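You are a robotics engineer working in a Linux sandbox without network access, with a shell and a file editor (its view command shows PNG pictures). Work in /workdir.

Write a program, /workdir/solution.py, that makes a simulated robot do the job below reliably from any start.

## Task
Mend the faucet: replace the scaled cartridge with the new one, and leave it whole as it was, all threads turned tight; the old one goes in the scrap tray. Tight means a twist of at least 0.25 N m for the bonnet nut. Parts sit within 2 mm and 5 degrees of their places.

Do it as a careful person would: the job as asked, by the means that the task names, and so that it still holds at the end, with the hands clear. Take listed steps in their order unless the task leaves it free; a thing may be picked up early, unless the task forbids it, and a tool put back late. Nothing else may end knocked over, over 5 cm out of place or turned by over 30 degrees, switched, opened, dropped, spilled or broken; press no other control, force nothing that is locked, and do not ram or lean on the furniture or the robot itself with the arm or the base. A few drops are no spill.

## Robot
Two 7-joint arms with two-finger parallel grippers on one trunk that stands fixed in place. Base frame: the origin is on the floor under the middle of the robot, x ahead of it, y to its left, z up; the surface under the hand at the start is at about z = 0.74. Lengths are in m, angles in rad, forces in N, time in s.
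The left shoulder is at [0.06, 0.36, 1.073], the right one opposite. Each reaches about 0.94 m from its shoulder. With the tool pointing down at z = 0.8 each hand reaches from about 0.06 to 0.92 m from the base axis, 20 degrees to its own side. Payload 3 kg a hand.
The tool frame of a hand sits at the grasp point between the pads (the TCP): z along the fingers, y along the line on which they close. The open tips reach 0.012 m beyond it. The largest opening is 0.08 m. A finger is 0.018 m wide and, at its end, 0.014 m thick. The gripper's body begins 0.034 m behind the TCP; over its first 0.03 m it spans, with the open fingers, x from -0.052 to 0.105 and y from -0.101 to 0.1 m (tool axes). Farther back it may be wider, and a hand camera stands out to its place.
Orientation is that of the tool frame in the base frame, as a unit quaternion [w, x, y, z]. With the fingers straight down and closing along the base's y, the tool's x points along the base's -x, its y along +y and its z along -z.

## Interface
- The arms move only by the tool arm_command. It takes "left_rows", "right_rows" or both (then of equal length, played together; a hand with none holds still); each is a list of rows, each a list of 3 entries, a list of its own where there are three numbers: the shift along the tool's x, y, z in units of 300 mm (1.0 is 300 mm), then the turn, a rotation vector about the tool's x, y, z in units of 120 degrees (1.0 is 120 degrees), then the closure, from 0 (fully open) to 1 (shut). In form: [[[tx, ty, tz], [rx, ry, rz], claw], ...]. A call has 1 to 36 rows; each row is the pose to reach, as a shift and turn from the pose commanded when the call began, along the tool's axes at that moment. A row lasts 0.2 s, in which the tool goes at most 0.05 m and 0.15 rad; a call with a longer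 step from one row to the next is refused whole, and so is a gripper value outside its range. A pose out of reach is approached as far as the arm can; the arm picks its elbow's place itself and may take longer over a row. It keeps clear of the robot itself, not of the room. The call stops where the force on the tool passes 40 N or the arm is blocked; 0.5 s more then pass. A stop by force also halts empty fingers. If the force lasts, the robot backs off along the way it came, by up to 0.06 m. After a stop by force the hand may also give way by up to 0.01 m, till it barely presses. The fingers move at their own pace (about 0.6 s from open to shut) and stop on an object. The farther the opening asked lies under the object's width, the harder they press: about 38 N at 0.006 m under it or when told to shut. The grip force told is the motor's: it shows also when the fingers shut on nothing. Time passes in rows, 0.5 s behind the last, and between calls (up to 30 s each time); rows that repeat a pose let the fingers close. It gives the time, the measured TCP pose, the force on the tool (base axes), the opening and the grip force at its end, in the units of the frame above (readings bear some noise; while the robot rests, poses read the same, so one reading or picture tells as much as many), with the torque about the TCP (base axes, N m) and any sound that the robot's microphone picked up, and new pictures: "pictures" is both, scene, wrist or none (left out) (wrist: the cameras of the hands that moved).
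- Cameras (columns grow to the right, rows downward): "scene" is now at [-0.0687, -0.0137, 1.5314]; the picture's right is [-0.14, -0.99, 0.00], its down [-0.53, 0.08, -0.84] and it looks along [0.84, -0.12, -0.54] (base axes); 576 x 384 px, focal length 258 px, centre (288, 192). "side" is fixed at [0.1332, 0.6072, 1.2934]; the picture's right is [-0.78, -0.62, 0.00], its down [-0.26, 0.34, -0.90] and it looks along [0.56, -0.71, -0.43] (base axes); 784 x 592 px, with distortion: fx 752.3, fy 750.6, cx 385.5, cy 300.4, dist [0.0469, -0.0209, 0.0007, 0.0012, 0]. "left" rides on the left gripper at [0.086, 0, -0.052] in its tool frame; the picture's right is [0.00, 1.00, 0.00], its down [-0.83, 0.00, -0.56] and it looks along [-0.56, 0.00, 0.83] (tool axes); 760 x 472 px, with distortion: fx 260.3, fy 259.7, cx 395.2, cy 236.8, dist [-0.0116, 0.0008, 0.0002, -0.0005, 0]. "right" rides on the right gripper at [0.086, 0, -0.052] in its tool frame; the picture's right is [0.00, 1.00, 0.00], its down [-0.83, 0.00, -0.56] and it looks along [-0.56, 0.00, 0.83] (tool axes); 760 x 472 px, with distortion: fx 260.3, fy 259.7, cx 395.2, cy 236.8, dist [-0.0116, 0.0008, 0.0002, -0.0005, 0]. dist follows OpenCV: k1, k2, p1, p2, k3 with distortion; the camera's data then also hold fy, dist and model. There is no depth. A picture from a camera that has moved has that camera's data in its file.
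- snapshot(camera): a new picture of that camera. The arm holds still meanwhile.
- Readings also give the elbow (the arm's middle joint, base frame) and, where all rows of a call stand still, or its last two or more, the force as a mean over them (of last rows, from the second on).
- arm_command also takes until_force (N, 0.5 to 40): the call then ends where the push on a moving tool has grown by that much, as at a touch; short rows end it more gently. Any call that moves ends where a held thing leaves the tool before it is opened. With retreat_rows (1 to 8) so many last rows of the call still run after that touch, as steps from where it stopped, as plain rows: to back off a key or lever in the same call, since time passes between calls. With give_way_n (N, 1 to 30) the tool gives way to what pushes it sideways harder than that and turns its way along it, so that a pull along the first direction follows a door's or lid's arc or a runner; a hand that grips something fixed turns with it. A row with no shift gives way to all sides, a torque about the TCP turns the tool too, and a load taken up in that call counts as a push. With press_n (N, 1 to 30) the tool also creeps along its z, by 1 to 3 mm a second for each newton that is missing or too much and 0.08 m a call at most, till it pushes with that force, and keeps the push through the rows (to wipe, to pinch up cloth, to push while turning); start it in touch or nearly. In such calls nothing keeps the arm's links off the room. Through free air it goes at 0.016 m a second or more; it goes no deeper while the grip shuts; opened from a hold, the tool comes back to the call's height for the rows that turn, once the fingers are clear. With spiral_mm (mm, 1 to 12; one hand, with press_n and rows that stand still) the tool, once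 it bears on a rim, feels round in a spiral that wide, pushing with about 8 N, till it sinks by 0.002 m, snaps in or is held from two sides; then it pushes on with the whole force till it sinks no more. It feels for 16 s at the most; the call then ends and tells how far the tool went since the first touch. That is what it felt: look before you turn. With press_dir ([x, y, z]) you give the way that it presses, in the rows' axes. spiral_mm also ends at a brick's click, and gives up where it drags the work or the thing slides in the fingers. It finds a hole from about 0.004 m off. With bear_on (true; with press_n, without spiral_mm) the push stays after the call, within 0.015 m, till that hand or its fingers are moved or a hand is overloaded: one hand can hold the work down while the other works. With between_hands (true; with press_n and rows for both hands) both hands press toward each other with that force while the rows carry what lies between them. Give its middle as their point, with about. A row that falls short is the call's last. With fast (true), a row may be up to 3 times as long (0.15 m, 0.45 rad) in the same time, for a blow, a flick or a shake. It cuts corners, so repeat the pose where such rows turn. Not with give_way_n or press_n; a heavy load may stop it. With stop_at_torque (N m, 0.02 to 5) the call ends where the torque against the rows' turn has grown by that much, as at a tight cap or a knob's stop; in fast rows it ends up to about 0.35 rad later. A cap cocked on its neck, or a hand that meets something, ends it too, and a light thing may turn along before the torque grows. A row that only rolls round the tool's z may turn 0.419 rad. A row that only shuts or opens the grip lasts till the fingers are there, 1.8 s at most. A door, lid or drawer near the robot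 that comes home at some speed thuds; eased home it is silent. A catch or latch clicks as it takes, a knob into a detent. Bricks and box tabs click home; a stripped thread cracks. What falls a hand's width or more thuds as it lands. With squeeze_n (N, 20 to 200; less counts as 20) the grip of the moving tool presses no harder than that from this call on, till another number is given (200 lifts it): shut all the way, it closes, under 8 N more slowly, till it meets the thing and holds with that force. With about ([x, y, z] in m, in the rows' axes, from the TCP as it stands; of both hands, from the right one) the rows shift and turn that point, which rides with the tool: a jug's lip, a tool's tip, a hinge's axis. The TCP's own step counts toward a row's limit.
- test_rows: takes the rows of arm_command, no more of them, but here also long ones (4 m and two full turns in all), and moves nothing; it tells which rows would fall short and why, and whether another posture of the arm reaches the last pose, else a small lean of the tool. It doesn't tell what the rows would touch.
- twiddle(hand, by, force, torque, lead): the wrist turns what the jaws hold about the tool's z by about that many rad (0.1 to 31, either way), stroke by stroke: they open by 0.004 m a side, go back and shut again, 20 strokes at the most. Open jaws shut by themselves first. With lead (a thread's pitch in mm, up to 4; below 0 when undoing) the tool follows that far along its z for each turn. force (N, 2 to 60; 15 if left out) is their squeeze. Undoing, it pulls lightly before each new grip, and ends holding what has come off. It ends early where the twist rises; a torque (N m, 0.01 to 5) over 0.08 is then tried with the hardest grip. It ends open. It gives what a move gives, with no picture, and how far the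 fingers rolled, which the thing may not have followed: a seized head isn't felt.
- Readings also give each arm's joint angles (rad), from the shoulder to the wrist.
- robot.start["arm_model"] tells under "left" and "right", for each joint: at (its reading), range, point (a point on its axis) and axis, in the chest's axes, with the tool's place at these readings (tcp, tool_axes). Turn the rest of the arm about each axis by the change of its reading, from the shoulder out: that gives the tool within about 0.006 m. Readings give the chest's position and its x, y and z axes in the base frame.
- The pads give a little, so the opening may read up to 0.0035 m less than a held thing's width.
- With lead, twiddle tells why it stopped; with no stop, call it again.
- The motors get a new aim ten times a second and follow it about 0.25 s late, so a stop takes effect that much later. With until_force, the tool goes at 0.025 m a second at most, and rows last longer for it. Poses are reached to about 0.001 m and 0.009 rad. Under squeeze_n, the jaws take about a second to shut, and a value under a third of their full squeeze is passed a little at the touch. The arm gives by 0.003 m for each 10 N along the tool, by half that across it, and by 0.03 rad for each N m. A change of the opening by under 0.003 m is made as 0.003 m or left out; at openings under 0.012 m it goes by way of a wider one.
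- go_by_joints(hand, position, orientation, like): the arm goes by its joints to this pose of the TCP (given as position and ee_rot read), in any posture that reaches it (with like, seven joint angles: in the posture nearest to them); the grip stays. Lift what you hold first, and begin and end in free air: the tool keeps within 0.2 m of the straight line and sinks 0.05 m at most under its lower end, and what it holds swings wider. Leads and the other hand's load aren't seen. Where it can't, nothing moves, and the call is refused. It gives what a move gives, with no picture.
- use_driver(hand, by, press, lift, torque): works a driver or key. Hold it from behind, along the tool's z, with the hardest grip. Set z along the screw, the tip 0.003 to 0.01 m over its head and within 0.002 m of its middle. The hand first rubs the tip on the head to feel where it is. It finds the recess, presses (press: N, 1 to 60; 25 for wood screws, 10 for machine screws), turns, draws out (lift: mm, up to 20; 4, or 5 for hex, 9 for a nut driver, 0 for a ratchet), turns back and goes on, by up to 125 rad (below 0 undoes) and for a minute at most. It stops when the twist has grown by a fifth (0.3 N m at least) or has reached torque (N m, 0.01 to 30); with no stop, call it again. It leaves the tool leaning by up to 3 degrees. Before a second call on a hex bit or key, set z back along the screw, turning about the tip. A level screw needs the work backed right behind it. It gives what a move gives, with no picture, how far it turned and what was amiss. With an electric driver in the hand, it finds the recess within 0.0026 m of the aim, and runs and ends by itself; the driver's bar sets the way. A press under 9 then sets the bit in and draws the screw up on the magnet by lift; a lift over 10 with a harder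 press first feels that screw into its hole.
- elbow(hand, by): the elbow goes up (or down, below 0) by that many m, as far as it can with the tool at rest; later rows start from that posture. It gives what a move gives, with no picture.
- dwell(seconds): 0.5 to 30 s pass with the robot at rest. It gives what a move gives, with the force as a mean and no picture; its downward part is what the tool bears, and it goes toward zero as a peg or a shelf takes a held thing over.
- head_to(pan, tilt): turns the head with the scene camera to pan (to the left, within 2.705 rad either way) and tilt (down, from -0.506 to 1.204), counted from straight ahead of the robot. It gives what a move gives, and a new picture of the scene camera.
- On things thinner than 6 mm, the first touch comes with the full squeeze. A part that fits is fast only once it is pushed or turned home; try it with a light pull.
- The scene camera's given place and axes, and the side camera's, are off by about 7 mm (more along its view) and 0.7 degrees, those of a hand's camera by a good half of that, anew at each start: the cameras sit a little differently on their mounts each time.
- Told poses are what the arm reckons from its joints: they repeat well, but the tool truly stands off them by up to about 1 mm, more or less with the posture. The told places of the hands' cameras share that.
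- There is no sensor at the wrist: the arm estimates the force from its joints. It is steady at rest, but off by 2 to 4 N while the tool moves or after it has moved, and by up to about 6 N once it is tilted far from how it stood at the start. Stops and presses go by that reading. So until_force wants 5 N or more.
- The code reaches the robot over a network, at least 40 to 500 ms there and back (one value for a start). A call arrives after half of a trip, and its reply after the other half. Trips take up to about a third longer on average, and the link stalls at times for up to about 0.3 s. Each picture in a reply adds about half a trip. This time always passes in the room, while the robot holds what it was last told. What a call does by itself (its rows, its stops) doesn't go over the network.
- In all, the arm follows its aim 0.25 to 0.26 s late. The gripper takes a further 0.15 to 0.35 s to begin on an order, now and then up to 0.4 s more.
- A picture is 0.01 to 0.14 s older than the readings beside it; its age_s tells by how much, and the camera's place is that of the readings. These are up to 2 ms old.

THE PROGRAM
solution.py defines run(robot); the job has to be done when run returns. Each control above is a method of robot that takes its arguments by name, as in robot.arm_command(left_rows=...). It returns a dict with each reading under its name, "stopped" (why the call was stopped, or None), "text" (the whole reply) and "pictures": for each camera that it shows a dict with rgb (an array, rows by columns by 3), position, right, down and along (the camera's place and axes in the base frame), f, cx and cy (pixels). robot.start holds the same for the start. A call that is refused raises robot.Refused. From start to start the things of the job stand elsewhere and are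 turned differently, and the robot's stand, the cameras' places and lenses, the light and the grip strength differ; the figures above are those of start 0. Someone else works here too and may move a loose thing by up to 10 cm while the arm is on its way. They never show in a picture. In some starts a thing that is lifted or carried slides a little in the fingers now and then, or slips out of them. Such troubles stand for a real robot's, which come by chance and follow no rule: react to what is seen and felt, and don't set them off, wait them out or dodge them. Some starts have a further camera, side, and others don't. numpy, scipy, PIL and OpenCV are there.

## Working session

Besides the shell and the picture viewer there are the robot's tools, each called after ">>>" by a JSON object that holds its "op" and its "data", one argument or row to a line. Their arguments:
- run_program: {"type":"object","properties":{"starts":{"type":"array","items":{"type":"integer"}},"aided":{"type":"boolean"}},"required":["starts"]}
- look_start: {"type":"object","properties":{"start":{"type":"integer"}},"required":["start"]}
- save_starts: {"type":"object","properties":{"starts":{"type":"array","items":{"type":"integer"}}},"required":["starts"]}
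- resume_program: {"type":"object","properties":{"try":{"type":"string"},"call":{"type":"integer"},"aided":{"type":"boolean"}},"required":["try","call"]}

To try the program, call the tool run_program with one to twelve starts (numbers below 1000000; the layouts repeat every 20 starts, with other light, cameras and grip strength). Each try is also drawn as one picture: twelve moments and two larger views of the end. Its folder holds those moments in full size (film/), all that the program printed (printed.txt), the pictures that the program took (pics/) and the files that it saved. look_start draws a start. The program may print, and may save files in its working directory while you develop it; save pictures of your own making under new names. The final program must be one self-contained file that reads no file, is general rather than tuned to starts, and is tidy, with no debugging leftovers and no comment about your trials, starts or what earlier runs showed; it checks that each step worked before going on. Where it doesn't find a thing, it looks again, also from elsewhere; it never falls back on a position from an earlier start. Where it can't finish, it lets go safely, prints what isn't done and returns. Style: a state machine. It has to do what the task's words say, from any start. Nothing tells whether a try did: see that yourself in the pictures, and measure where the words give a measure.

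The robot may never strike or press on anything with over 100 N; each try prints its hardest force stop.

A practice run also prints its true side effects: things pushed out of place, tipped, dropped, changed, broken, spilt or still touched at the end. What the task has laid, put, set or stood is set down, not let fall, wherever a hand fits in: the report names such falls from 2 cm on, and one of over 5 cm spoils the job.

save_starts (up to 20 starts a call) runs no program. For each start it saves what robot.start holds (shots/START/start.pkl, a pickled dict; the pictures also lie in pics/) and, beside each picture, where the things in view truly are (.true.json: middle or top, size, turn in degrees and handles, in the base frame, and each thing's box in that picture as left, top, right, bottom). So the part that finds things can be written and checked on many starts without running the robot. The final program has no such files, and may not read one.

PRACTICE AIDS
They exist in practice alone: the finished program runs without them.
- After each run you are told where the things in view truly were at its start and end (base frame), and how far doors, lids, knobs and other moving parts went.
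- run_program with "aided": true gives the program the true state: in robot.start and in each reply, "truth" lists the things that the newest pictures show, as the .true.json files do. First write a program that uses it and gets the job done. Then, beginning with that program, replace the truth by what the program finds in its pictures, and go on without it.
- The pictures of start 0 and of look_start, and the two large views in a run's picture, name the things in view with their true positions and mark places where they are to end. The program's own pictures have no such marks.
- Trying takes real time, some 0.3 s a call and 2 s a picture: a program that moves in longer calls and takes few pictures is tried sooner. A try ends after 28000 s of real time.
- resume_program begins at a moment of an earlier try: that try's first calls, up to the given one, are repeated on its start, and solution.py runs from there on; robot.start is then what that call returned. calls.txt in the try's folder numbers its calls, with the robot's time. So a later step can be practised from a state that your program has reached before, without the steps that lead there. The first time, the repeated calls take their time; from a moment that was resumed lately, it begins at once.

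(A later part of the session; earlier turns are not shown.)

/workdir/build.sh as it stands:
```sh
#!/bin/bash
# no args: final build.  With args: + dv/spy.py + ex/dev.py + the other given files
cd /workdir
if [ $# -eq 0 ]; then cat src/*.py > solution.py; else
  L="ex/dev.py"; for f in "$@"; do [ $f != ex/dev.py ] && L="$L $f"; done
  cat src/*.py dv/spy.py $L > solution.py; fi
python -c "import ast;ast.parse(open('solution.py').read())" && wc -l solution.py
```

```bash
cd /workdir && cat src/e_arm.py src/g_states.py src/b_models.py
```

```text
# ---------------------------------------------------------------------------------------------
# Arms
# ---------------------------------------------------------------------------------------------

OPENING = 0.08
FREE_STEP, CARRY_STEP = 0.035, 0.016         # how far an empty and a loaded hand go in one row
WRIST_MIDDLE, WRIST_SWING = -0.785, 2.5      # the range of the last joint that is used
UPPER_ARM, FOREARM, FOREARM_KINK = 0.3266, 0.3928, 0.2116
WRIST_OFFSET, HAND_LENGTH, ARM_SPAN = 0.088, 0.207, 0.70

# The wrist's height and distance from the shoulder, the forearm's roll, the wrist's bend, and how
# far to the right of the middle of its range the last joint is turned.
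Posture = collections.namedtuple("Posture", "height span roll bend winding")


class Trouble(Exception):
    """A step did not work out."""


class Hand:
    """One arm with its gripper and camera."""

    def __init__(self, robot, name):
        self.robot, self.name = robot, name
        self.side = 1 if name == "left" else -1
        self.shoulder = np.array([0.06, 0.36 * self.side, 1.073])
        self.rest = hand_pose([0.46, 0.6 * self.side, 1.08])
        self.note(robot.start)
        self.usual_joints = self.joints
        self.aim, self.calm_calls, self.closure, self.heard = self.pose, 1, 0.0, ""
        self.mount, self.told_mounts, self.missed = None, [], []
        self.held, self.grasp = None, None       # the part that it carries, and its pose in the tool frame

    def note(self, readings):
        w, x, y, z = readings[f"{self.name}_ee_rot"]
        self.pose = Pose(readings[f"{self.name}_position"], Rotation.from_quat([x, y, z, w]).as_matrix())
        self.width, self.twist = readings[f"{self.name}_width"], readings[f"{self.name}_wrist_torque"][2]
        self.joints = readings[f"{self.name}_joint angles"]

    @property
    def is_empty(self):
        return self.width < 0.004

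    def picture(self):
        """A new picture.  The told place of the camera is steadier than the tool's, so it refines that."""
        picture = self.robot.snapshot(camera=self.name)["pictures"][self.name]
        self.told_mounts.append(self.pose.inverse() @ told_pose(picture))
        self.pose = told_pose(picture) @ mean_pose(self.told_mounts).inverse()
        return picture

    def view(self, picture=None):
        picture = picture or self.picture()
        return View(picture, self.pose @ self.mount, [(gripper(round(self.width / MM)), self.pose)])

    def skin(self, width):
        """Points on the hand at that opening, in the tool frame."""
        return np.vstack([gripper(round(width / MM)).skin, CAMERA_BODY.skin])

    def posture(self, pose):
        """How the arm reaches a pose with its elbow straight up."""
        along, forearm = pose.R[:, 2], (pose.p - self.shoulder) * (X + Y)
        for _ in range(4):
            way = pose.p - HAND_LENGTH * along - WRIST_OFFSET * unit(forearm - forearm @ along * along) - self.shoulder
            span = math.hypot(*way)
            inner = math.acos(min(1, (span ** 2 + FOREARM ** 2 - UPPER_ARM ** 2) / (2 * span * FOREARM)))
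            dip = min(1.5, inner + FOREARM_KINK - math.asin(way[2] / span))
            forearm = math.cos(dip) * heading(bearing(way)) - math.sin(dip) * UP
        hinge = unit(np.cross(forearm, along))
        roll = math.acos(np.clip(hinge @ heading(bearing(way) + math.pi / 2), -1, 1))
        winding = wrap(math.atan2(hinge @ pose.R[:, 0], hinge @ pose.R[:, 1]) + self.side * WRIST_MIDDLE)
        return Posture(self.shoulder[2] + way[2], span, roll, math.acos(forearm @ along), winding)

    def winding(self, pose):
        return self.posture(pose).winding

    def setbacks(self, pose):
        """How often the arm has failed to get to such a pose, at whatever height."""
        return sum(pose.raised(other.p[2] - pose.p[2]).is_near(other, 0.02, 0.2) for other in self.missed)

    def effort(self, pose):
        """Upright poses with the wrist at ease and the arm not stretched cost least."""
        arm = self.posture(pose)
        return (4 * hand_tilt(pose) + 0.4 * abs(arm.winding - self.side * WRIST_MIDDLE) + 0.5 * arm.roll
                + 10 * max(0, arm.span + 0.02 - ARM_SPAN) + 5 * max(0, 0.35 - arm.bend) + 2 * self.setbacks(pose))

    def reaches(self, pose):
        """Whether the arm gets to a pose without its wrist having to flip over."""
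        arm = self.posture(pose)
        return (arm.span < ARM_SPAN and arm.height > TABLE_GUESS + 0.13 and arm.roll < 1.0 and arm.bend > 0.05
                and abs(arm.winding) < min(WRIST_SWING, 1.5 + 2.5 * arm.bend) and self.setbacks(pose) < 3)

    def path(self, start, goal, step, angle_step):
        """Poses along a straight line.  The hand leans over the shortest way and rolls as its last joint allows."""
        lean = swivel(start.R[:, 2], goal.R[:, 2])
        spin = self.winding(goal) - self.winding(start)
        spin += wrap((start.turned(lean).inverse() @ goal).yaw - spin)
        count = math.ceil(max(math.dist(goal.p, start.p) / step, (abs(spin) + math.hypot(*lean)) / angle_step, 1))
        return [start.turned(s * lean).rolled(s * spin).shifted(s * (goal.p - start.p))
                for s in np.arange(1, count + 1) / count]

    def rows(self, poses):
        steps = [self.aim.inverse() @ pose for pose in poses]
        return {f"{self.name}_rows": [[(s.p / 0.3).tolist(), (turn_vector(s.R) / math.radians(120)).tolist(),
                                       self.closure] for s in steps]}

    def play(self, poses, **options):
        """Run through poses; gives why the arm stopped early, or None."""
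        while poses:
            count = 1
            while count < min(36, len(poses)) and self.aim.is_near(poses[count], 1.0, 2.0):
                count += 1
            reply = self.robot.arm_command(**self.rows(poses[:count]), **options)
            self.note(reply)
            self.heard += str(reply.get("heard") or "")
            self.aim, poses = poses[count - 1], poses[count:]
            # The commanded pose isn't told: it is followed by reckoning and drawn toward the readings.
            calm = not reply["stopped"] and "press_n" not in options and self.aim.is_near(self.pose, 3 * MM, 0.03)
            self.calm_calls = self.calm_calls + 1 if calm else 0
            trust = 1 / np.clip(self.calm_calls, 1, 4)
            shift, twist = self.pose.p - self.aim.p, turn_vector(self.pose.R @ self.aim.R.T)
            self.aim = self.aim.turned(trust * twist).shifted(trust * shift)
            if "left the tool" in (reply["stopped"] or "") or (self.held and self.is_empty):
                self.note(self.robot.arm_command(**self.rows([self.aim] * 4)))
                self.held = None if self.is_empty else self.held
                raise Trouble(f"the {self.name} hand lost its hold")
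            if reply["stopped"] or (poses and not self.aim.is_near(poses[0], 0.048, 0.148)):
                return reply["stopped"]
        return None

    def move(self, goal, step=FREE_STEP, **options):
        """Go to a pose through free air."""
        if self.aim.is_near(goal, 0.4 * MM, 0.005):
            return
        for _ in range(3):
            stopped = self.play(self.path(self.aim, goal, step, 0.13), **options)
            if stopped:
                break
            if self.pose.is_near(goal, 0.005, 0.08):
                return
        self.missed.append(goal)
        raise Trouble(f"the {self.name} arm " + ("met something" if stopped else "fell short"))

    def unwind(self):
        """If the elbow has swung far aside, go up and return to rest in the usual posture."""
        if abs(self.joints[4]) > self.posture(self.pose).roll + 0.7:
            self.play(self.path(self.aim, self.aim.raised(self.rest.p[2] - self.aim.p[2]), FREE_STEP, 0.13))
            x, y, z, w = Rotation.from_matrix(self.rest.R).as_quat()
            self.note(self.robot.go_by_joints(hand=self.name, position=self.rest.p.tolist(),
                                              orientation=[w, x, y, z], like=self.usual_joints))
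            self.aim, self.calm_calls = self.pose, 0

    def creep(self, goal):
        """Go to a pose close to things, ready to stop at a touch."""
        self.move(goal, 0.005, until_force=12)

    def touch(self, goal):
        """Go toward a pose till something is felt; False if nothing is."""
        return bool(self.play(self.path(self.aim, goal, 0.0025, 0.05), until_force=6))

    def press(self, force, rolls=(0,) * 10, **options):
        """Push straight down while the hand rolls through the given angles."""
        down = (-UP @ self.aim.R).tolist()
        return self.play([self.aim.turned(-angle * UP) for angle in rolls], press_n=force, press_dir=down, **options)

    def roll(self, angle, step=0.4, **options):
        """Turn about the tool's own axis; gives why it stopped early, or None."""
        calls = math.ceil(abs(angle) / 1.7)
        for _ in range(calls):
            angles = np.linspace(0, angle / calls, 1 + math.ceil(abs(angle) / calls / step))[1:]
            stopped = self.play([self.aim.rolled(a) for a in angles], **options)
            if stopped:
                return stopped
        return None

    def grip(self, width):
        closure = float(np.clip(1 - width / OPENING, 0, 1))
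        if closure != self.closure:
            self.closure, self.calm_calls = closure, 0
            self.play([self.aim] * 2)
            self.calm_calls = 0


# ---------------------------------------------------------------------------------------------
# The state machine
# ---------------------------------------------------------------------------------------------

class State(enum.Enum):
    SURVEY = "find the things"
    PULL_HANDLE = "pull the handle off"
    PULL_DOME = "pull the trim dome off"
    UNSCREW_NUT = "unscrew the bonnet nut"
    SCRAP_OLD = "put the scaled cartridge in the scrap tray"
    SEAT_NEW = "put the new cartridge in"
    SCREW_NUT = "screw the bonnet nut tight"
    PRESS_DOME = "press the trim dome on"
    PRESS_HANDLE = "press the handle on"
    INSPECT = "check the work"
    RECOVER = "get the hands free"
    GIVE_UP = "let go"
    DONE = "done"


STEPS = list(State)[:list(State).index(State.RECOVER)]
TRIES = 8


class Repair(Mechanic):
    """Each step may be entered again after a mishap: it goes on from what is then seen."""

    def __init__(self, robot):
        super().__init__(robot)
        self.mishaps = (Trouble, robot.Refused)
        self.step, self.failures = State.SURVEY, dict.fromkeys(STEPS, 0)
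        self.actions = {
            State.SURVEY: self.survey,
            State.PULL_HANDLE: lambda: self.take_off(self.scene.handle),
            State.PULL_DOME: lambda: self.take_off(self.scene.dome),
            State.UNSCREW_NUT: lambda: self.take_off(self.scene.nut),
            State.SCRAP_OLD: self.scrap_old,
            State.SEAT_NEW: self.seat_new,
            State.SCREW_NUT: self.screw_nut,
            State.PRESS_DOME: lambda: self.press_on(self.scene.dome),
            State.PRESS_HANDLE: lambda: self.press_on(self.scene.handle),
            State.INSPECT: self.inspect,
            State.RECOVER: self.recover,
            State.GIVE_UP: self.give_up,
        }

    def run(self):
        state = State.SURVEY
        while state is not State.DONE:
            self.step = state if state in STEPS else self.step
            try:
                state = self.actions[state]() or STEPS[STEPS.index(state) + 1]
            except self.mishaps as mishap:
                print(f"Trying to {state.value}: {mishap}")
                self.failures[self.step] += 1
                state = State.RECOVER if self.failures[self.step] < TRIES else State.GIVE_UP

    def survey(self):
        for hand in (self.left, self.right):
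            self.calibrate(hand)
        self.overview = self.find_faucet(self.right)
        self.locate(self.scene.new)

    def take_off(self, part):
        self.locate(part)
        if self.scene.on_faucet(part):
            table = self.onto_table()
            self.fetch(self.right, part, table)
            self.set_down(self.right, table)

    def scrap_old(self):
        old = self.scene.old
        self.locate(old)
        self.find_tray()
        if not self.scene.in_tray(old):
            self.fetch(self.left, old, self.into_tray())
            self.skirt_spout(self.left)
            if not self.scene.shows_tray(self.hover(self.left, self.into_tray(), 0.04)):
                self.find_tray()
                self.hover(self.left, self.into_tray(), 0.04)
            self.lower(self.left, self.into_tray())
        if not self.scene.in_tray(old):
            raise Trouble("the scaled cartridge is not in the tray")

    def seat_new(self):
        new = self.scene.new
        self.fetch(self.right, new, self.onto_faucet())
        self.offer(self.right, new, 0.004)
        self.confirm_seated(self.right, self.rest(self.right))

    def screw_nut(self):
        nut = self.scene.nut
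        self.fetch(self.right, nut, self.onto_faucet())
        self.offer(self.right, nut, THREAD_TURNS * PITCH + 0.003)
        self.tighten(self.right, self.rest(self.right))
        self.confirm_seated(self.right, nut)

    def press_on(self, part):
        self.fetch(self.right, part, self.onto_faucet())
        self.offer(self.right, part, 0.004)
        self.press_home(self.right, self.rest(self.right))
        self.confirm_seated(self.right, part)

    def inspect(self):
        old = self.scene.old
        self.find_faucet(self.right)
        self.locate(old)
        self.find_tray()
        if not self.scene.track(old, [self.look(self.left)]):
            old.pose = None
        self.scrap_old()
        self.travel(self.left, self.left.rest)
        print("The faucet is mended.")
        return State.DONE

    def recover(self):
        """Put down whatever is still carried, open the hands, and go back to the step."""
        for hand in (self.right, self.left):
            if hand.held:
                with contextlib.suppress(Trouble):
                    self.hover(hand, self.onto_table(STANDING + LYING + UPTURNED), 0.025)
            self.let_go(hand)
        self.robot.dwell(seconds=6)       # whatever has fallen comes to rest
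        return self.step

    def give_up(self):
        """Let go without dropping anything, and tell what is left."""
        for hand in (self.right, self.left):
            try:
                self.let_go(hand)
                self.route(hand, hand.rest)
            except self.mishaps as mishap:
                print(f"Trying to {State.GIVE_UP.value}: {mishap}")
        print("Not done: " + "; ".join(step.value for step in STEPS[STEPS.index(self.step):]) + ".")
        return State.DONE


def run(robot):
    Repair(robot).run()


def rod(start, end, radius):
    """A round bar between two points (mm)."""
    start, way = np.array(start, float), np.subtract(end, start)
    length = np.linalg.norm(way)
    return Placed(Lathe([(radius, 0), (radius, length)]), Pose(start * MM, turn(swivel(UP, way / length))))


def cartridge(body, trim):
    return Model(Lathe([(17.5, 0), (17.5, 34)], [(17.5, 0), (17.5, 34)], body),
                 Lathe([(12.7, 34), (12.7, 46.3)], [(12.7, 34), (12.7, 46.3)], trim),
                 Box((-4.5, -4.5, 46.3), (4.5, 4.5, 65), colour=trim),
                 Box((16, -4.3, 10.8), (20.6, 4.3, 32.2), colour=trim))


# Each model stands on its origin; its x points along the lever, the spout or the rib.
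HANDLE = Model(Lathe([(21, 0), (21, 19.9), (19.9, 21.4), (13.3, 25.4), (6, 26.2)], [(21, 0), (6, 26.2)], "chrome"),
               Box((15, -7, 18.7), (72, 7, 25.6), lean=(0, -0.205, 0), colour="chrome"),
               Wire([((x, y, -0.1), (-y, x, -0.1)) for x in (-4.6, 4.6) for y in (-4.6, 4.6)]))
DOME = Model(Lathe([(27.7, 0), (27.5, 28.2), (26.1, 34.1), (20.7, 38.5), (13.6, 39.4)],
                   [(25.8, 0), (27.7, 0), (13.6, 39.4)], "chrome", mouth=25))
NUT = Model(Lathe([(24.4, 0), (24.2, 26.4)], [(21.3, 0), (24.4, 0), (24.2, 26.4), (13.1, 26.4)], "brass", mouth=21))
NEW = cartridge("blue", "white")
OLD = cartridge("brown", "brown")
BODY = Model(Box((-84.5, -59.3, 0), (84.5, 59.3, 21.5), step=6),
             Lathe([(32.6, 21.5), (32.6, 28), (27.3, 30.6), (27.3, 92)], [(32.6, 21.5), (27.3, 30.6), (27.3, 92)]),
             Lathe([(21.3, 92), (21.3, 107.2)], [(21.3, 92), (21.3, 107.2), (18.5, 107.2)], "brass"),
             rod((25, 0, 49.6), (72, 0, 58), 10.7), rod((72, 0, 58), (136, 0, 101), 10.7))
SPOUT_END = Model(Box((125, -12, 70), (186, 12, 115), step=6))
PERCH = Model(Lathe([(50, 95), (50, 185)]))
BOARD = Model(Box((-105, -130, 0), (105, 130, 12), step=8))
TRAY = Model(Box((-60, -80, 0), (60, 80, 4), step=8),
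             *[Box((x - 2, -80, 0), (x + 2, 80, 30), step=8) for x in (-58, 58)],
             *[Box((-60, y - 2, 0), (60, y + 2, 30), step=8) for y in (-78, 78)])
LEAFLET = Model(Placed(Box((0, -210, 0), (40, 210, 282), step=12), Pose(R=turn(0.35 * Y))))


@functools.lru_cache(maxsize=None)
def gripper(width_mm):
    """The fingers and the hand's body in the tool frame."""
    fingers = []
    for side in (-1, 1):
        for x, near, far, top, bottom in ((9, 0, 14, -5, 12), (10, 8, 25, -16, -5), (11, 14, 36, -34, -16)):
            low, high = sorted(side * (width_mm / 2 + y) for y in (near, far))
            fingers.append(Box((-x, low, top), (x, high, bottom), step=3))
    return Model(*fingers, Box((-32, -101, -100), (32, 101, -34), step=6),
                 Box((-52, -60, -230), (52, 60, -44), step=8))


CAMERA_BODY = Model(Box((50, -22, -110), (105, 22, -56), step=6))

# The edges of the open fingertips as the hand's own camera sees them, in the tool frame.
FINGERTIPS = Model(Wire([[np.multiply(end, (1, side, 1)) for end in line] for side in (-1, 1) for line in (
    ((-8.5, 48.55, -4.6), (9.95, 48.55, -4.6)), ((9.95, 48.55, -4.6), (9.95, 48.7, 9.4)),
    ((9.95, 53.95, -4.6), (9.95, 53.95, 9.4)), ((9.95, 41.5, 9.4), (9.95, 53.95, 9.4)),
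    ((-8.5, 41.5, -4.6), (-8.5, 48.55, -4.6)))]))
```

```bash
cd /workdir && cat dv/p4.py dv/p3.py dv/p1.py; cat ex/dev.py | head -80; cat runs/054_start217/printed.txt | head -40; ls runs/054_start217
```

```text
# planner coverage over random landing places, with the other parts strewn too
import sys; sys.path.insert(0,'/workdir')
from dv.p3 import *
def land(S,part,rng,lean):
    part.seated=False; part.pose=None
    for _ in range(400):
        c=S.faucet.p+[-0.08,0,0]+rng.normal(0,[0.08,0.09,0]); p=Pose(R=turn(rng.uniform(0,7)*UP)@turn(lean[0]*Y)@turn(lean[1]*X)); p=p.shifted(c-part.footing(p))
        if c[0]>0.33 and c[0]<S.leaflet.p[0]-0.02 and not S.occupied(p.to_world(part.model.skin),0.001).any() and not S.occupied(c[None]+0.003*UP,0).any(): break
    part.pose=p; return c
pi=math.pi
LEANS=dict(nut=[(0,0),(pi,0),(pi/2,0)],dome=[(0,0),(pi,0),(pi/2,0)],handle=[(0,0),(-0.4,pi),(0.2,pi/2)],new=[(pi/2,0)],old=[(pi/2,0)])
if __name__=='__main__':
    pn,lean,N=sys.argv[1],eval(sys.argv[2]),eval(sys.argv[3]); cnt=collections.Counter(); tt=[]
    runs=[r for r in sorted(glob.glob('runs/030_start*'))]
    for i in (range(N) if isinstance(N,int) else N):
        rng=np.random.default_rng(i)
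        run=runs[i%len(runs)]; f=glob.glob(f'{run}/005_*')[0]; job,d=restore(sorted(glob.glob(f'{run}/*_pull_dome.pkl'))[0],f); S=job.scene; part=getattr(S,pn)
        for n in {'handle':[],'dome':['handle'],'nut':['handle','dome'],'old':['handle','dome','nut'],'new':['handle','dome','nut']}[pn]:
            p=getattr(S,n)
            if rng.random()<0.4: land(S,p,rng,LEANS[n][rng.integers(3)])
            elif n!='handle': p.seated=False; p.pose=None; p.pose=upright(S.free_spots(job.overview)[0])
        c=land(S,part,rng,lean); p=part.pose
        hand,place=(job.left,job.into_tray()) if pn=='old' else (job.right,job.onto_faucet())
        t=time.time(); r=simulate(job,part,hand,place,len(sys.argv)>4); tt.append(time.time()-t); cnt[' '.join(r)]+=1
        if r[-1:] in (['FAIL'],['LOOP']): print(i,run[9:],r,'at',c[:2],'rel',(c-S.faucet.p)[:2],'axis',round(math.degrees(bearing(p.R[:,2]))),'x',round(math.degrees(p.yaw)),f'{tt[-1]:.0f}s',flush=True)
    print(pn,lean,dict(cnt),f'mean {np.mean(tt):.1f}s max {max(tt):.0f}s')
# planner coverage over random landing places
import sys; sys.path.insert(0,'/workdir')
from dv.p1 import *
def simulate(job,part,hand,place,verbose=False):
    S=job.scene; out=[]
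    for _ in range(8):
        if job.plan(hand,part,place): return out
        standing=job.onto_table(); lying=job.onto_table(LYING); got=None
        for n,pl in zip('SLAU',(standing,job.on_the_way(LYING,standing),lying,job.on_the_way(UPTURNED,lying))):
            for h in (job.right,job.left):
                r=job.plan(h,part,pl)
                if r: got=h; break
            if got: break
        if not got:
            P=part.pose; moves=[]; job.travel=lambda *a,**k:None
            for h in (job.right,job.left): h.creep=lambda p:moves.append(p)
            if not job.shove(part): return out+['FAIL']
            w=unit(moves[1].p-moves[0].p); part.pose=P.shifted(SHOVE*w); out.append('P')
            if verbose: print('    shove',H(moves[0]),w)
            continue
        T=r[0].tool; g=part.squared(T.inverse()@part.pose); part.pose=None; e=job.destination(got,part,g,pl,r[1],T); p=part.settled(e@g)
        if verbose: print('   ',n,got.name,H(T),np.array(got.posture(T)),'->',H(e),np.array(got.posture(e)))
        if n=='S': p=upright(part.footing(p)*[1,1,0]+S.table*UP,p.yaw)
        part.pose=p; out.append(n+got.name[0])
    return out+['LOOP']
if __name__=='__main__':
    pn,lean,N=sys.argv[1],eval(sys.argv[2]),int(sys.argv[3]); rng=np.random.default_rng(1); cnt=collections.Counter(); tt=[]
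    runs=[r for r in sorted(glob.glob('runs/030_start*'))]
    for i in range(N):
        run=runs[i%len(runs)]; f=glob.glob(f'{run}/005_*')[0]; job,d=restore(sorted(glob.glob(f'{run}/*_pull_dome.pkl'))[0],f); S=job.scene; part=getattr(S,pn)
        for p in {'handle':[],'dome':[],'nut':[S.dome],'old':[S.dome,S.nut],'new':[S.dome,S.nut]}[pn]:
            p.seated=False; p.pose=None; p.pose=upright(S.free_spots(job.overview)[0])
        part.seated=False; part.pose=None
        for _ in range(200):
            c=S.faucet.p+[-0.05,0,0]+rng.normal(0,[0.11,0.13,0]); p=Pose(R=turn(rng.uniform(0,7)*UP)@turn(lean[0]*Y)@turn(lean[1]*X)); p=p.shifted(c-part.footing(p))
            if c[0]>0.33 and c[0]<S.leaflet.p[0]-0.02 and not S.occupied(p.to_world(part.model.skin),0.001).any() and not S.occupied(c[None]+0.003*UP,0).any(): break
        part.pose=p; hand,place=(job.left,job.into_tray()) if pn=='old' else (job.right,job.onto_faucet())
        t=time.time(); r=simulate(job,part,hand,place,len(sys.argv)>4); tt.append(time.time()-t); cnt[' '.join(r)]+=1
        if r[-1:] in (['FAIL'],['LOOP']): print(run[9:],r,'at',c[:2],'rel',(c-S.faucet.p)[:2],'axis',round(math.degrees(bearing(p.R[:,2]))),'x',round(math.degrees(p.yaw)),f'{tt[-1]:.0f}s')
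    print(pn,lean,dict(cnt),f'mean {np.mean(tt):.1f}s max {max(tt):.0f}s')
# offline planner check from a saved state
import sys; sys.path.insert(0,'/workdir')
from dv.lib import *
for f in sorted(glob.glob('/workdir/src/[e-g]_*.py')): exec(compile(open(f).read(),f,'exec'))
class R: start=pickle.load(open('/workdir/shots/0/start.pkl','rb')); Refused=KeyError
def restore(f,over):
    d=load(f); job=Repair(R); S=job.scene; P=lambda t:None if t is None else Pose(*t)
    for k in ('faucet','tray','board','leaflet'): setattr(S,k,P(d['scene'][k]))
    for p in S.parts: p.seated,t=d['scene']['parts'][p.name]; p.pose=P(t)
    for h in (job.left,job.right): h.mount=P(d['mount'][h.name]); h.note(d['state']); h.aim=h.pose
    job.overview=viewof(load(over)); return job,d
def viewof(d):
    h=d['hand']; T=told_pose(d['pic'])@Pose(*d['told'][h]).inverse()
    return View(d['pic'],T@Pose(*d['mount'][h]),[(gripper(round(d['state'][h+'_width']/MM)),T)])
H=lambda p:f'{p.p*1000} yaw {math.degrees(hand_yaw(p)):.0f} tilt {math.degrees(hand_tilt(p)):.0f}'
def simulate(job,part,place,hands=None):
    S=job.scene
    for _ in range(4):
        t=time.time(); r=job.plan(job.right,part,place)
        if r: print('  final',H(r[0]),np.array(job.right.posture(r[0])),f'{time.time()-t:.1f}s'); return True
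        for mk in (lambda:job.onto_table(0),lambda:job.ready_to_stand(part)):
            pl=mk(); got=None
            for h in (job.right,job.left):
                r=job.plan(h,part,pl)
                if r: got=h; break
            if got: break
        if not got: print('  FAIL',f'{time.time()-t:.1f}s'); return False
        g=part.squared(r[0].inverse()@part.pose); part.pose=None; e=job.destination(got,part,g,pl,r[1]); part.pose=e@g
        print('  ',got.name,H(r[0]),np.array(got.posture(r[0])),'->',H(e),np.array(got.posture(e)),f'{time.time()-t:.1f}s')
if __name__=='__main__':
    for run,k in (('027_start3',43),('027_start18',40)):
        job,d=restore(glob.glob(f'runs/{run}/{k:03d}_*')[0],glob.glob(f'runs/{run}/005_*')[0]); print(run); simulate(job,job.scene.new,job.onto_faucet)
def _truepose(t):
    c=np.array(t['centre']); a=math.radians(t['yaw']); n=t['name']; c[2]=t['foot_top_z'][0]
    if 'handle' in n: a+=math.pi; c-=0.026*heading(a)
    if 'old faucet' in n: a+=math.pi; c-=0.0495*heading(a)
    if 'cartridge' in n: a-=math.pi/2; c-=0.0013*heading(a)
    return upright(c,a)
_TN={'handle':'faucet handle'}
_f=lambda v,k=1000:'['+' '.join(f'{x*k:.1f}' for x in v)+']'
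def _err(spy,name,pose,model=None):
    t=spy.now.get(_TN.get(name,name))
    if t is None or pose is None: return ''
    if t['tilt']>8 and model: return f'ERR mid {_f(pose.to_world(model.middle)-t["centre"])} tilt {math.degrees(pose.tilt):.0f} true {t["tilt"]}'
    P=_truepose(t); return f'ERR {_f(pose.p-P.p)} yaw {math.degrees(wrap(pose.yaw-P.yaw)):.1f} tilt {math.degrees(pose.tilt):.1f} true {t["tilt"]}'
def _hook(cls,name,after=None,before=None):
    f=getattr(cls,name)
    def g(*a,**k):
        if before: before(*a,**k)
        t0=_time.process_time(); r=f(*a,**k)
        if after: after(r,_time.process_time()-t0,*a,**k)
        return r
    setattr(cls,name,g)
def print(*a):
    log('##',*a); builtins.print(*[str(x).replace('Trying to ','').replace('the ','')[:170] for x in a])
def dev_run(robot,setup=None):
    spy=Spy(robot); job=Repair(spy); S=job.scene
    P=lambda p:None if p is None else f'{_f(p.p)} yaw {math.degrees(p.yaw):.0f} tilt {math.degrees(p.tilt):.0f}'
    H=lambda p:None if p is None else f'{_f(p.p)} yaw {math.degrees(hand_yaw(p)):.0f} tilt {math.degrees(hand_tilt(p)):.0f}'
    pk=lambda p:None if p is None else (p.p,p.R)
    spy.extra=lambda:dict(mount={h.name:pk(h.mount) for h in (job.left,job.right)},told={h.name:pk(mean_pose(h.told_mounts)) if h.told_mounts else None for h in (job.left,job.right)},held={h.name:h.held and (h.held.name,pk(h.grasp)) for h in (job.left,job.right)},scene=dict({k:pk(getattr(S,k)) for k in ('faucet','tray','board','leaflet')},parts={p.name:(p.seated,pk(p.pose)) for p in S.parts}))
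    for st,f in list(job.actions.items()):
        def g(st=st,f=f):
            log('==',st.name,'t',spy.last['t']); spy.tag=st.name.lower(); return f()
        job.actions[st]=g
    last={}
    _hook(View,'match',lambda r,t,*a:last.update(m=max(r,last.get('m',0))))
    clear=lambda *a,**k:last.clear()
    _hook(Scene,'track_faucet',lambda r,t,s,v:log('  faucet',r,f'm {last.get("m",0):.2f}',P(s.faucet),_err(spy,'old faucet',s.faucet)),clear)
    _hook(Scene,'find_faucet',lambda r,t,s,v:log('  FIND faucet',r,P(s.faucet),_err(spy,'old faucet',s.faucet),f'{t:.1f}s'))
    _hook(Scene,'survey',lambda r,t,s,v:log('  survey tray',P(s.tray),'board',P(s.board),'leaflet',P(s.leaflet)))
    _hook(Scene,'shows_tray',lambda r,t,s,v:log('  shows_tray',r))
    _hook(Scene,'refine',lambda r,t,s,part,*a:log('  refine',part.name,f'r {r[0]:.2f}',P(r[1]),_err(spy,part.name,r[1],part.model)))
    _hook(Scene,'track_held',lambda r,t,s,part,v,tool,g:log('  held',part.name,f'm {last.get("m",0):.2f}',r and f'{_f(r.p)} lean {math.degrees(lean_of(r)):.1f} shift {_f(r.p-g.p)} rot {math.degrees(np.linalg.norm(turn_vector(r.R@g.R.T))):.0f}',r and _err(spy,part.name,tool@r,part.model)),clear)
    _hook(Scene,'candidates',lambda r,t,s,part,*a:log('  candidates',part.name,[P(p) for p in r[:4]],f'{t:.1f}s'))
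    depth=[0]
    _hook(Mechanic,'plan',before=lambda *a,**k:depth.append(0),after=lambda r,t,s,h,part,pl,**k:(depth.pop() or len(depth)>1) or log('  plan',h.name,part.name,r and (H(r[0].tool),round(r[1],3)),f'{t:.1f}s'))
    _hook(Scene,'identify',lambda r,t,s,part,g,v:log('  examine',part.name,P(r),r and _err(spy,part.name,r,part.model),f'{t:.1f}s'))
    _hook(Mechanic,'calibrate',lambda r,t,s,h:log('  mount',h.name,_f(h.mount.p),len(h.told_mounts)))
    _hook(Mechanic,'gap',lambda r,t,s,h:log(f'  gap {r*1000:.1f}'))
    _hook(Hand,'unwind',before=lambda h:abs(h.joints[4])>h.posture(h.pose).roll+0.7 and log('## unwind',h.joints))
    _hook(Mechanic,'wrench',lambda r,t,s,h,n:log(f'  wrench {r:.2f} grip',spy.grip))
    _hook(Mechanic,'shove',lambda r,t,s,p:log(f'## shove {p.name} {r} {t:.0f}s'))
    if setup: setup(job,spy)
    try: job.run()
    except Exception:
        import traceback; log(traceback.format_exc()); builtins.print(traceback.format_exc()[-700:])
    builtins.print(f'[t {spy.last["t"]:.0f} calls {spy.calls} pics {spy.n} cpu {_time.process_time():.0f}]')
def run(robot): dev_run(robot)
Trying to press the handle on: the right hand lost its hold
Trying to press the handle on: the right hand lost its hold
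Trying to press the handle on: there is no way to take the handle
Trying to press the handle on: there is no way to take the handle
Trying to press the handle on: there is no way to take the handle
Trying to press the handle on: there is no way to take the handle
Trying to press the handle on: there is no way to take the handle
Trying to press the handle on: there is no way to take the handle
Not done: press the handle on; check the work.
calls.txt
film
film.png
pics
printed.txt
solution.py
```

```bash
cd /workdir && ./build.sh ex/dev.py && cat dv/spy.py | head -80 && cat src/a_shapes.py | sed -n 1,310p
```

```text
2020 solution.py


import builtins, pickle, time as _time
np.set_printoptions(precision=4, suppress=True, linewidth=200)
_LOG = open('log.txt', 'w')
def log(*a):
    builtins.print(*a, file=_LOG, flush=True)
class Spy:
    """dev only: logs calls and keeps pictures with the truth"""
    def __init__(s, robot):
        s._r = robot; s.start = robot.start; s.Refused = robot.Refused; s.n = 0; s.grip = 0; s.calls = 0; s.last = dict(robot.start); s.tag = ''; s.truth = {}; s.extra = lambda: {}
        s.note(robot.start)
    def note(s, r):
        T = r.get('truth') or []
        s.now = {t['name']: t for t in T if 'centre' in t}; s.truth.update(s.now)
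    def __getattr__(s, name):
        def f(**k):
            if s.calls > 1100 or _time.process_time() > 900: raise RuntimeError('DEV GUARD')
            r = getattr(s._r, name)(**k); s.calls += 1
            if name == 'snapshot':
                s.n += 1; s.note(r); pic = r['pictures'][k['camera']]
                pickle.dump(dict(pic={a: b for a, b in pic.items() if a != 'rgb'}, jpg=cv2.imencode('.png', pic['rgb'][:, :, ::-1])[1], state={a: b for a, b in s.last.items() if a not in ('pictures', 'text', 'truth', 'arm_model')}, truth=s.now, hand=k['camera'], **s.extra()), open(f'{s.n:03d}_{s.tag}.pkl', 'wb'))
                log(f'   c{s.calls} pic {s.n} {k["camera"]}', sorted(r) if s.n == 1 else '')
            elif 'right_position' in r:
                s.last = r; s.grip = max(s.grip, r['right_finger_force']); h = 'left' if 'left_rows' in k or k.get('hand') == 'left' else 'right'
                o = {a: b for a, b in k.items() if not a.endswith('_rows') and a != 'press_dir'}
                log(f'   c{s.calls} t{r["t"]:.0f} {h[0]} n{len(k.get(h + "_rows", []))} {o or ""} p{r[h + "_position"]} j567 {r[h + "_joint angles"][4:]} w {r[h + "_width"]} F{r[h + "_wrist_force"]} Tz {r[h + "_wrist_torque"][2]}', r.get('heard') or '', (r['stopped'] or '')[:75])
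            return r
        return f
def arm_drops(job, spy, chance, seed, parts=None, most=9, near=None):
    """dev only: emulate slip-outs by opening the fingers in mid-carry"""
    rng = np.random.default_rng(seed); real = spy._r; st = dict(part=None, left=None, n=0)
    class Dropper:
        start = real.start; Refused = real.Refused
        def __getattr__(s, name): return getattr(real, name)
        def arm_command(s, **k):
            key = 'left_rows' if 'left_rows' in k else 'right_rows'; hand = getattr(job, key[:-5]); rows = k[key]
            if hand.held is not st['part']:
                if hand.held or not (job.left.held or job.right.held):
                    st['part'] = hand.held; st['left'] = None
                    if hand.held and st['n'] < most and (parts is None or hand.held.name.split()[-1] in parts) and rng.random() < chance(hand.held): st['left'] = rng.uniform(0, 0.22); st['r'] = rng.uniform(0.001, near or 1)
            if hand.held and st['left'] is not None and 'press_n' not in k:
                way = np.linalg.norm(np.diff([[0, 0, 0]] + [r[0] for r in rows], axis=0), axis=1).cumsum() * 0.3
                if near:
                    d = np.linalg.norm((hand.aim.to_world(0.3 * np.array([[0, 0, 0]] + [r[0] for r in rows])) - job.scene.faucet.p)[:, :2], axis=1)
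                    cross = np.flatnonzero((d[1:] > st['r']) != (d[0] > st['r']))
                    st['left'] = way[cross[0]] - 1e-6 if len(cross) else 9
                    if len(cross):   # end the rows exactly at that distance
                        i = cross[0]; a = np.array(rows[i - 1][0] if i else [0, 0, 0]); u = (st['r'] - d[i]) / (d[i + 1] - d[i])
                        rows = rows[:i] + [[(a + u * (np.array(rows[i][0]) - a)).tolist(), rows[i][1], rows[i][2]]] * 2; real.arm_command(**{key: rows[:36]})
                        rows = [[[0, 0, 0], [0, 0, 0], 1.0]]; way = np.array([1.0]); st['left'] = 0
                if way[-1] > st['left']:
                    i = int(np.searchsorted(way, st['left'])); st['left'] = None; st['n'] += 1
                    c = max(0, 1 - (hand.width + 0.014) / 0.08)
                    new = [[r[0], r[1], c if j >= i else r[2]] for j, r in enumerate(rows[:i + 4])]; new += [new[-1]] * (2 if len(new) < 34 else 0)
                    real.arm_command(**{key: new}); r = real.arm_command(**{key: [[[0, 0, 0], [0, 0, 0], 1.0]] * 2})
                    r['stopped'] = 'EMULATED: the held thing left the tool'; log('## EMULATED DROP', hand.held.name, r[key[:-5] + '_position']); return r
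                st['left'] -= way[-1]
            return real.arm_command(**k)
    spy._r = Dropper()
"""Mend the faucet: strip it, swap the cartridge and build it up again.

Each hand's camera is first calibrated on its own fingertips.  Every thing is then found by
fitting the outline of a small solid model to the pictures: on the table, on the faucet and in
the fingers.  A state machine works through the job and checks each step.
"""
import collections
import contextlib
import copy
import enum
import functools
import itertools
import math

import cv2
import numpy as np
from scipy.spatial import cKDTree
from scipy.spatial.transform import Rotation

MM = 0.001
X, Y, UP = np.eye(3)


# ---------------------------------------------------------------------------------------------
# Poses and solids
# ---------------------------------------------------------------------------------------------

def turn(vector):
    """Rotation matrix of a rotation vector."""
    return Rotation.from_rotvec(vector).as_matrix()


def turn_vector(matrix):
    return Rotation.from_matrix(matrix).as_rotvec()


def wrap(angle, period=2 * math.pi):
    return (angle + period / 2) % period - period / 2


def unit(vectors):
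    return vectors / (np.linalg.norm(vectors, axis=-1, keepdims=True) + 1e-12)


def swivel(start, end):
    """The shortest turn that takes one unit vector to another."""
    return unit(np.cross(start, end)) * math.acos(np.clip(start @ end, -1, 1))


def heading(angle):
    return np.array([math.cos(angle), math.sin(angle), 0.0])


def bearing(vector):
    return math.atan2(vector[1], vector[0])


def round_about(count):
    return np.arange(count) * 2 * math.pi / count


class Pose:
    """A rigid frame: position p and axes R."""

    def __init__(self, p=(0, 0, 0), R=None):
        self.p = np.array(p, float)
        self.R = np.eye(3) if R is None else np.array(R, float)

    def __matmul__(self, other):
        return Pose(self.p + self.R @ other.p, self.R @ other.R)

    def inverse(self):
        return Pose(-self.p @ self.R, self.R.T)

    def to_world(self, points):
        return points @ self.R.T + self.p

    def to_local(self, points):
        return (points - self.p) @ self.R

    def shifted(self, shift):
        return Pose(self.p + shift, self.R)

    def turned(self, vector, about=None):
        about = self.p if about is None else about
        return Pose(about + turn(vector) @ (self.p - about), turn(vector) @ self.R)

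    def raised(self, height):
        return self.shifted(height * UP)

    def backed(self, distance):
        return self.shifted(-distance * self.R[:, 2])

    def rolled(self, angle):
        return Pose(self.p, self.R @ turn(angle * UP))

    def is_near(self, other, distance, angle):
        return np.linalg.norm(self.p - other.p) < distance and np.linalg.norm(turn_vector(self.R.T @ other.R)) < angle

    @property
    def yaw(self):
        return bearing(self.R[:, 0])

    @property
    def tilt(self):
        return math.acos(np.clip(self.R[2, 2], -1, 1))


def upright(p, yaw=0.0):
    return Pose(p, turn(yaw * UP))


def mean_pose(poses):
    axes = Rotation.from_matrix([pose.R for pose in poses]).mean().as_matrix()
    return Pose(np.mean([pose.p for pose in poses], axis=0), axes)


def hand_pose(p, yaw=0.0, pitch=0.0):
    """Fingers down.  At yaw 0 the camera is on the robot's side; pitch tips the fingers away from it."""
    return Pose(p, turn(yaw * UP) @ turn(-pitch * Y) @ np.diag([-1.0, 1.0, -1.0]))


def hand_yaw(pose):
    return bearing(np.cross(pose.R[:, 1], UP))


def hand_tilt(pose):
    return math.pi - pose.tilt


def crossing(points, eye, low, high):
    """Between which shares of its way each line from a point to the eye runs within a box."""
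    way = eye - points + 1e-12
    a, b = (low - points) / way, (high - points) / way
    return np.maximum(np.minimum(a, b).max(1), 0), np.minimum(np.maximum(a, b).min(1), 1)


class Lathe:
    """A solid of revolution about z.  The profile and the visible rings are (radius, z) in mm.

    From below it can be seen into, through a mouth of that radius.
    """

    def __init__(self, profile, rings=(), colour=None, mouth=0):
        self.r, self.z = np.array(profile, float).T * MM
        self.rings = np.array(rings, float).reshape(-1, 2) * MM
        self.colour, self.mouth = colour, mouth * MM
        rows = []
        for i in range(len(self.r) - 1):
            dr, dz = self.r[i + 1] - self.r[i], self.z[i + 1] - self.z[i]
            length = math.hypot(dr, dz)
            for s in np.linspace(0, 1, 2 + int(length / (2 * MM))):
                rows.append((self.r[i] + s * dr, self.z[i] + s * dz, dz / length, -dr / length))
        r, z, nr, nz = np.array(rows).T[:, :, None]
        angle = np.linspace(0, 2 * math.pi, 49)
        self.grid = np.stack(np.broadcast_arrays(r * np.cos(angle), r * np.sin(angle), z), -1)
        self.normal = np.stack(np.broadcast_arrays(nr * np.cos(angle), nr * np.sin(angle), nz), -1)

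    def holds(self, points, margin=0.0):
        z = points[..., 2]
        radius = np.hypot(points[..., 0], points[..., 1])
        nearest = np.clip(self.z[self.r.argmax()], z - margin, z + margin) if margin > 0 else z
        return ((z > self.z[0] - margin) & (z < self.z[-1] + margin)
                & (radius < np.interp(nearest, self.z, self.r) + margin))

    def hides(self, points, eye):
        corner = self.r.max() * (X + Y)
        enter, leave = crossing(points, eye, self.z[0] * UP - corner, self.z[-1] * UP + corner)
        shares = enter[:, None] + (leave - enter)[:, None] * np.linspace(0.03, 0.97, 14)
        rays = points[:, None] + shares[..., None] * (eye - points)[:, None]
        within = (eye[2] < 0) & (np.hypot(rays[..., 0], rays[..., 1]) < self.mouth).all(1)
        return (leave > enter) & ~within & self.holds(rays, -0.2 * MM).any(1)

    def skin(self):
        cap = [self.grid[end, :-1:4] * [share, share, 1] for end in (0, -1) for share in (0.6, 0.8)]
        return np.vstack([self.grid[::2, :-1:3].reshape(-1, 3), *cap])

    def edges(self, eye):
        """Points and tangents of the outline seen from eye, and of the rings."""
        facing = ((eye - self.grid) * self.normal).sum(-1)
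        points, tangents = [], []
        for angle_step in (0, 1):
            a = np.s_[:, :-1] if angle_step else np.s_[:-1]
            b = np.s_[:, 1:] if angle_step else np.s_[1:]
            flips = facing[a] * facing[b] < 0
            share = (facing[a][flips] / (facing[a][flips] - facing[b][flips]))[:, None]
            point = self.grid[a][flips] * (1 - share) + self.grid[b][flips] * share
            normal = self.normal[a][flips] * (1 - share) + self.normal[b][flips] * share
            points.append(point)
            tangents.append(np.cross(normal, eye - point))
        for r, z in self.rings:
            angle = np.linspace(0, 2 * math.pi, max(20, int(r / (0.35 * MM))), endpoint=False)
            points.append(np.c_[r * np.cos(angle), r * np.sin(angle), 0 * angle + z])
            tangents.append(np.c_[-np.sin(angle), np.cos(angle), 0 * angle])
        return np.vstack(points), unit(np.vstack(tangents))


class Box:
    """A box between two corners (mm), turned about its middle by a rotation vector."""

    def __init__(self, low, high, lean=(0, 0, 0), colour=None, step=2.5):
        low, high = np.array(low) * MM, np.array(high) * MM
        self.pose, self.half = Pose((low + high) / 2, turn(lean)), (high - low) / 2
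        self.colour, self.step = colour, step * MM
        points, tangents = [], []
        for axis in range(3):
            count = max(1, round(2 * self.half[axis] / self.step))
            along = np.outer(np.linspace(-1, 1, 2 * count + 1)[1::2], np.eye(3)[axis])
            for a in (-1, 1):
                for b in (-1, 1):
                    points.append((along + np.roll([0, a, b], axis)) * self.half)
                    tangents.append(np.tile(self.pose.R[:, axis], (count, 1)))
        self.points, self.tangents = self.pose.to_world(np.vstack(points)), np.vstack(tangents)

    def holds(self, points, margin=0.0):
        return (np.abs(self.pose.to_local(points)) < self.half + margin).all(-1)

    def hides(self, points, eye):
        half = self.half - 0.2 * MM
        enter, leave = crossing(self.pose.to_local(points), self.pose.to_local(eye), -half, half)
        return leave > enter

    def skin(self):
        ticks = [np.linspace(-1, 1, 2 + int(h / self.step)) for h in self.half]
        grid = np.stack(np.meshgrid(*ticks), -1).reshape(-1, 3)
        return self.pose.to_world(grid[np.abs(grid).max(1) == 1] * self.half)

    def edges(self, eye):
        return self.points, self.tangents


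class Wire:
    """Straight lines that show in a picture, given by their ends (mm)."""
    colour = None

    def __init__(self, lines):
        ends = np.array(lines, float) * MM
        shares = np.linspace(0.1, 0.9, 9)[:, None, None]
        self.points = (ends[:, 0] * (1 - shares) + ends[:, 1] * shares).reshape(-1, 3)
        self.tangents = np.tile(unit(ends[:, 1] - ends[:, 0]), (9, 1))

    def holds(self, points, margin=0.0):
        return np.zeros(len(points), bool)

    def hides(self, points, eye):
        return np.zeros(len(points), bool)

    def skin(self):
        return self.points

    def edges(self, eye):
        return self.points, self.tangents


class Placed:
    """A solid set at a pose within its model."""

    def __init__(self, solid, pose):
        self.solid, self.pose, self.colour = solid, pose, solid.colour

    def holds(self, points, margin=0.0):
        return self.solid.holds(self.pose.to_local(points), margin)

    def hides(self, points, eye):
        return self.solid.hides(self.pose.to_local(points), self.pose.to_local(eye))

    def skin(self):
        return self.pose.to_world(self.solid.skin())

    def edges(self, eye):
        points, tangents = self.solid.edges(self.pose.to_local(eye))
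        return self.pose.to_world(points), tangents @ self.pose.R.T


class Model:
    """A rigid thing made of solids."""

    def __init__(self, *solids):
        self.solids = solids
        self.skins = [s.skin() for s in solids]
        self.skin = np.vstack(self.skins)
        self.low, self.high = self.skin.min(0) - MM, self.skin.max(0) + MM
        self.middle = UP * (self.low + self.high) / 2

    def plus(self, other, pose):
        return Model(*self.solids, *[Placed(s, pose) for s in other.solids])

    def holds(self, points, margin=0.0):
        near = ((points > self.low - margin) & (points < self.high + margin)).all(-1)
        if near.any():
            some = points[near]
            near[near] = np.any([s.holds(some, margin) for s in self.solids], axis=0)
        return near

    def hides(self, points, eye):
        """Which of the points (model frame) the model covers when seen from eye."""
        enter, leave = crossing(points, eye, self.low, self.high)
        hidden = leave > enter
        if hidden.any():
            some = points[hidden]
            hidden[hidden] = np.any([s.hides(some, eye) for s in self.solids], axis=0)
        return hidden

    def outline(self, eye):
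        """Evenly spread visible edge points and their tangents, in the model frame."""
        points, tangents = map(np.vstack, zip(*[s.edges(eye) for s in self.solids]))
        cells = np.c_[np.round(points / (1.8 * MM)), np.abs(tangents[:, 2]) > 0.7]
        keep = np.unique(cells @ [1, 1e3, 1e6, 1e9], return_index=True)[1]
        keep = keep[~self.hides(points[keep], eye)]
        return points[keep], tangents[keep]
```

>>> {"op": "run_program", "data": {
  "starts": [217],
  "aided": true
}}

```text
start 217: the program ran to its end; ended at 791 s after 397 calls; force stops 0; side effects: none; picture: runs/055_start217/film.png
truly, at the start (base frame, m): new cartridge middle [0.646, -0.259, 0.785], turned -40.0 degrees; trim dome middle [0.632, -0.049, 0.852], turned -90.0 degrees; faucet handle middle [0.632, -0.023, 0.891], turned -90.0 degrees; scrap tray top [0.623, 0.272, 0.744], turned -106.0 degrees; scrap tray middle [0.623, 0.272, 0.755], turned -106.0 degrees; faucet parts board middle [0.661, -0.277, 0.746], turned -90.0 degrees; old faucet middle [0.632, 0.0, 0.797], turned -90.0 degrees
truly, at the end (base frame, m): new cartridge middle [0.631, -0.049, 0.858], turned -90.0 degrees; trim dome middle [0.632, -0.049, 0.852], turned -90.0 degrees; faucet handle middle [0.632, -0.023, 0.891], turned -90.0 degrees; scaled cartridge middle [0.627, 0.277, 0.777], turned -90.0 degrees; scrap tray top [0.624, 0.272, 0.744], turned -106.0 degrees
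screw bonnet nut tight: right hand lost its hold
The faucet is mended.
[t 791 calls 397 pics 87 cpu 114]
```

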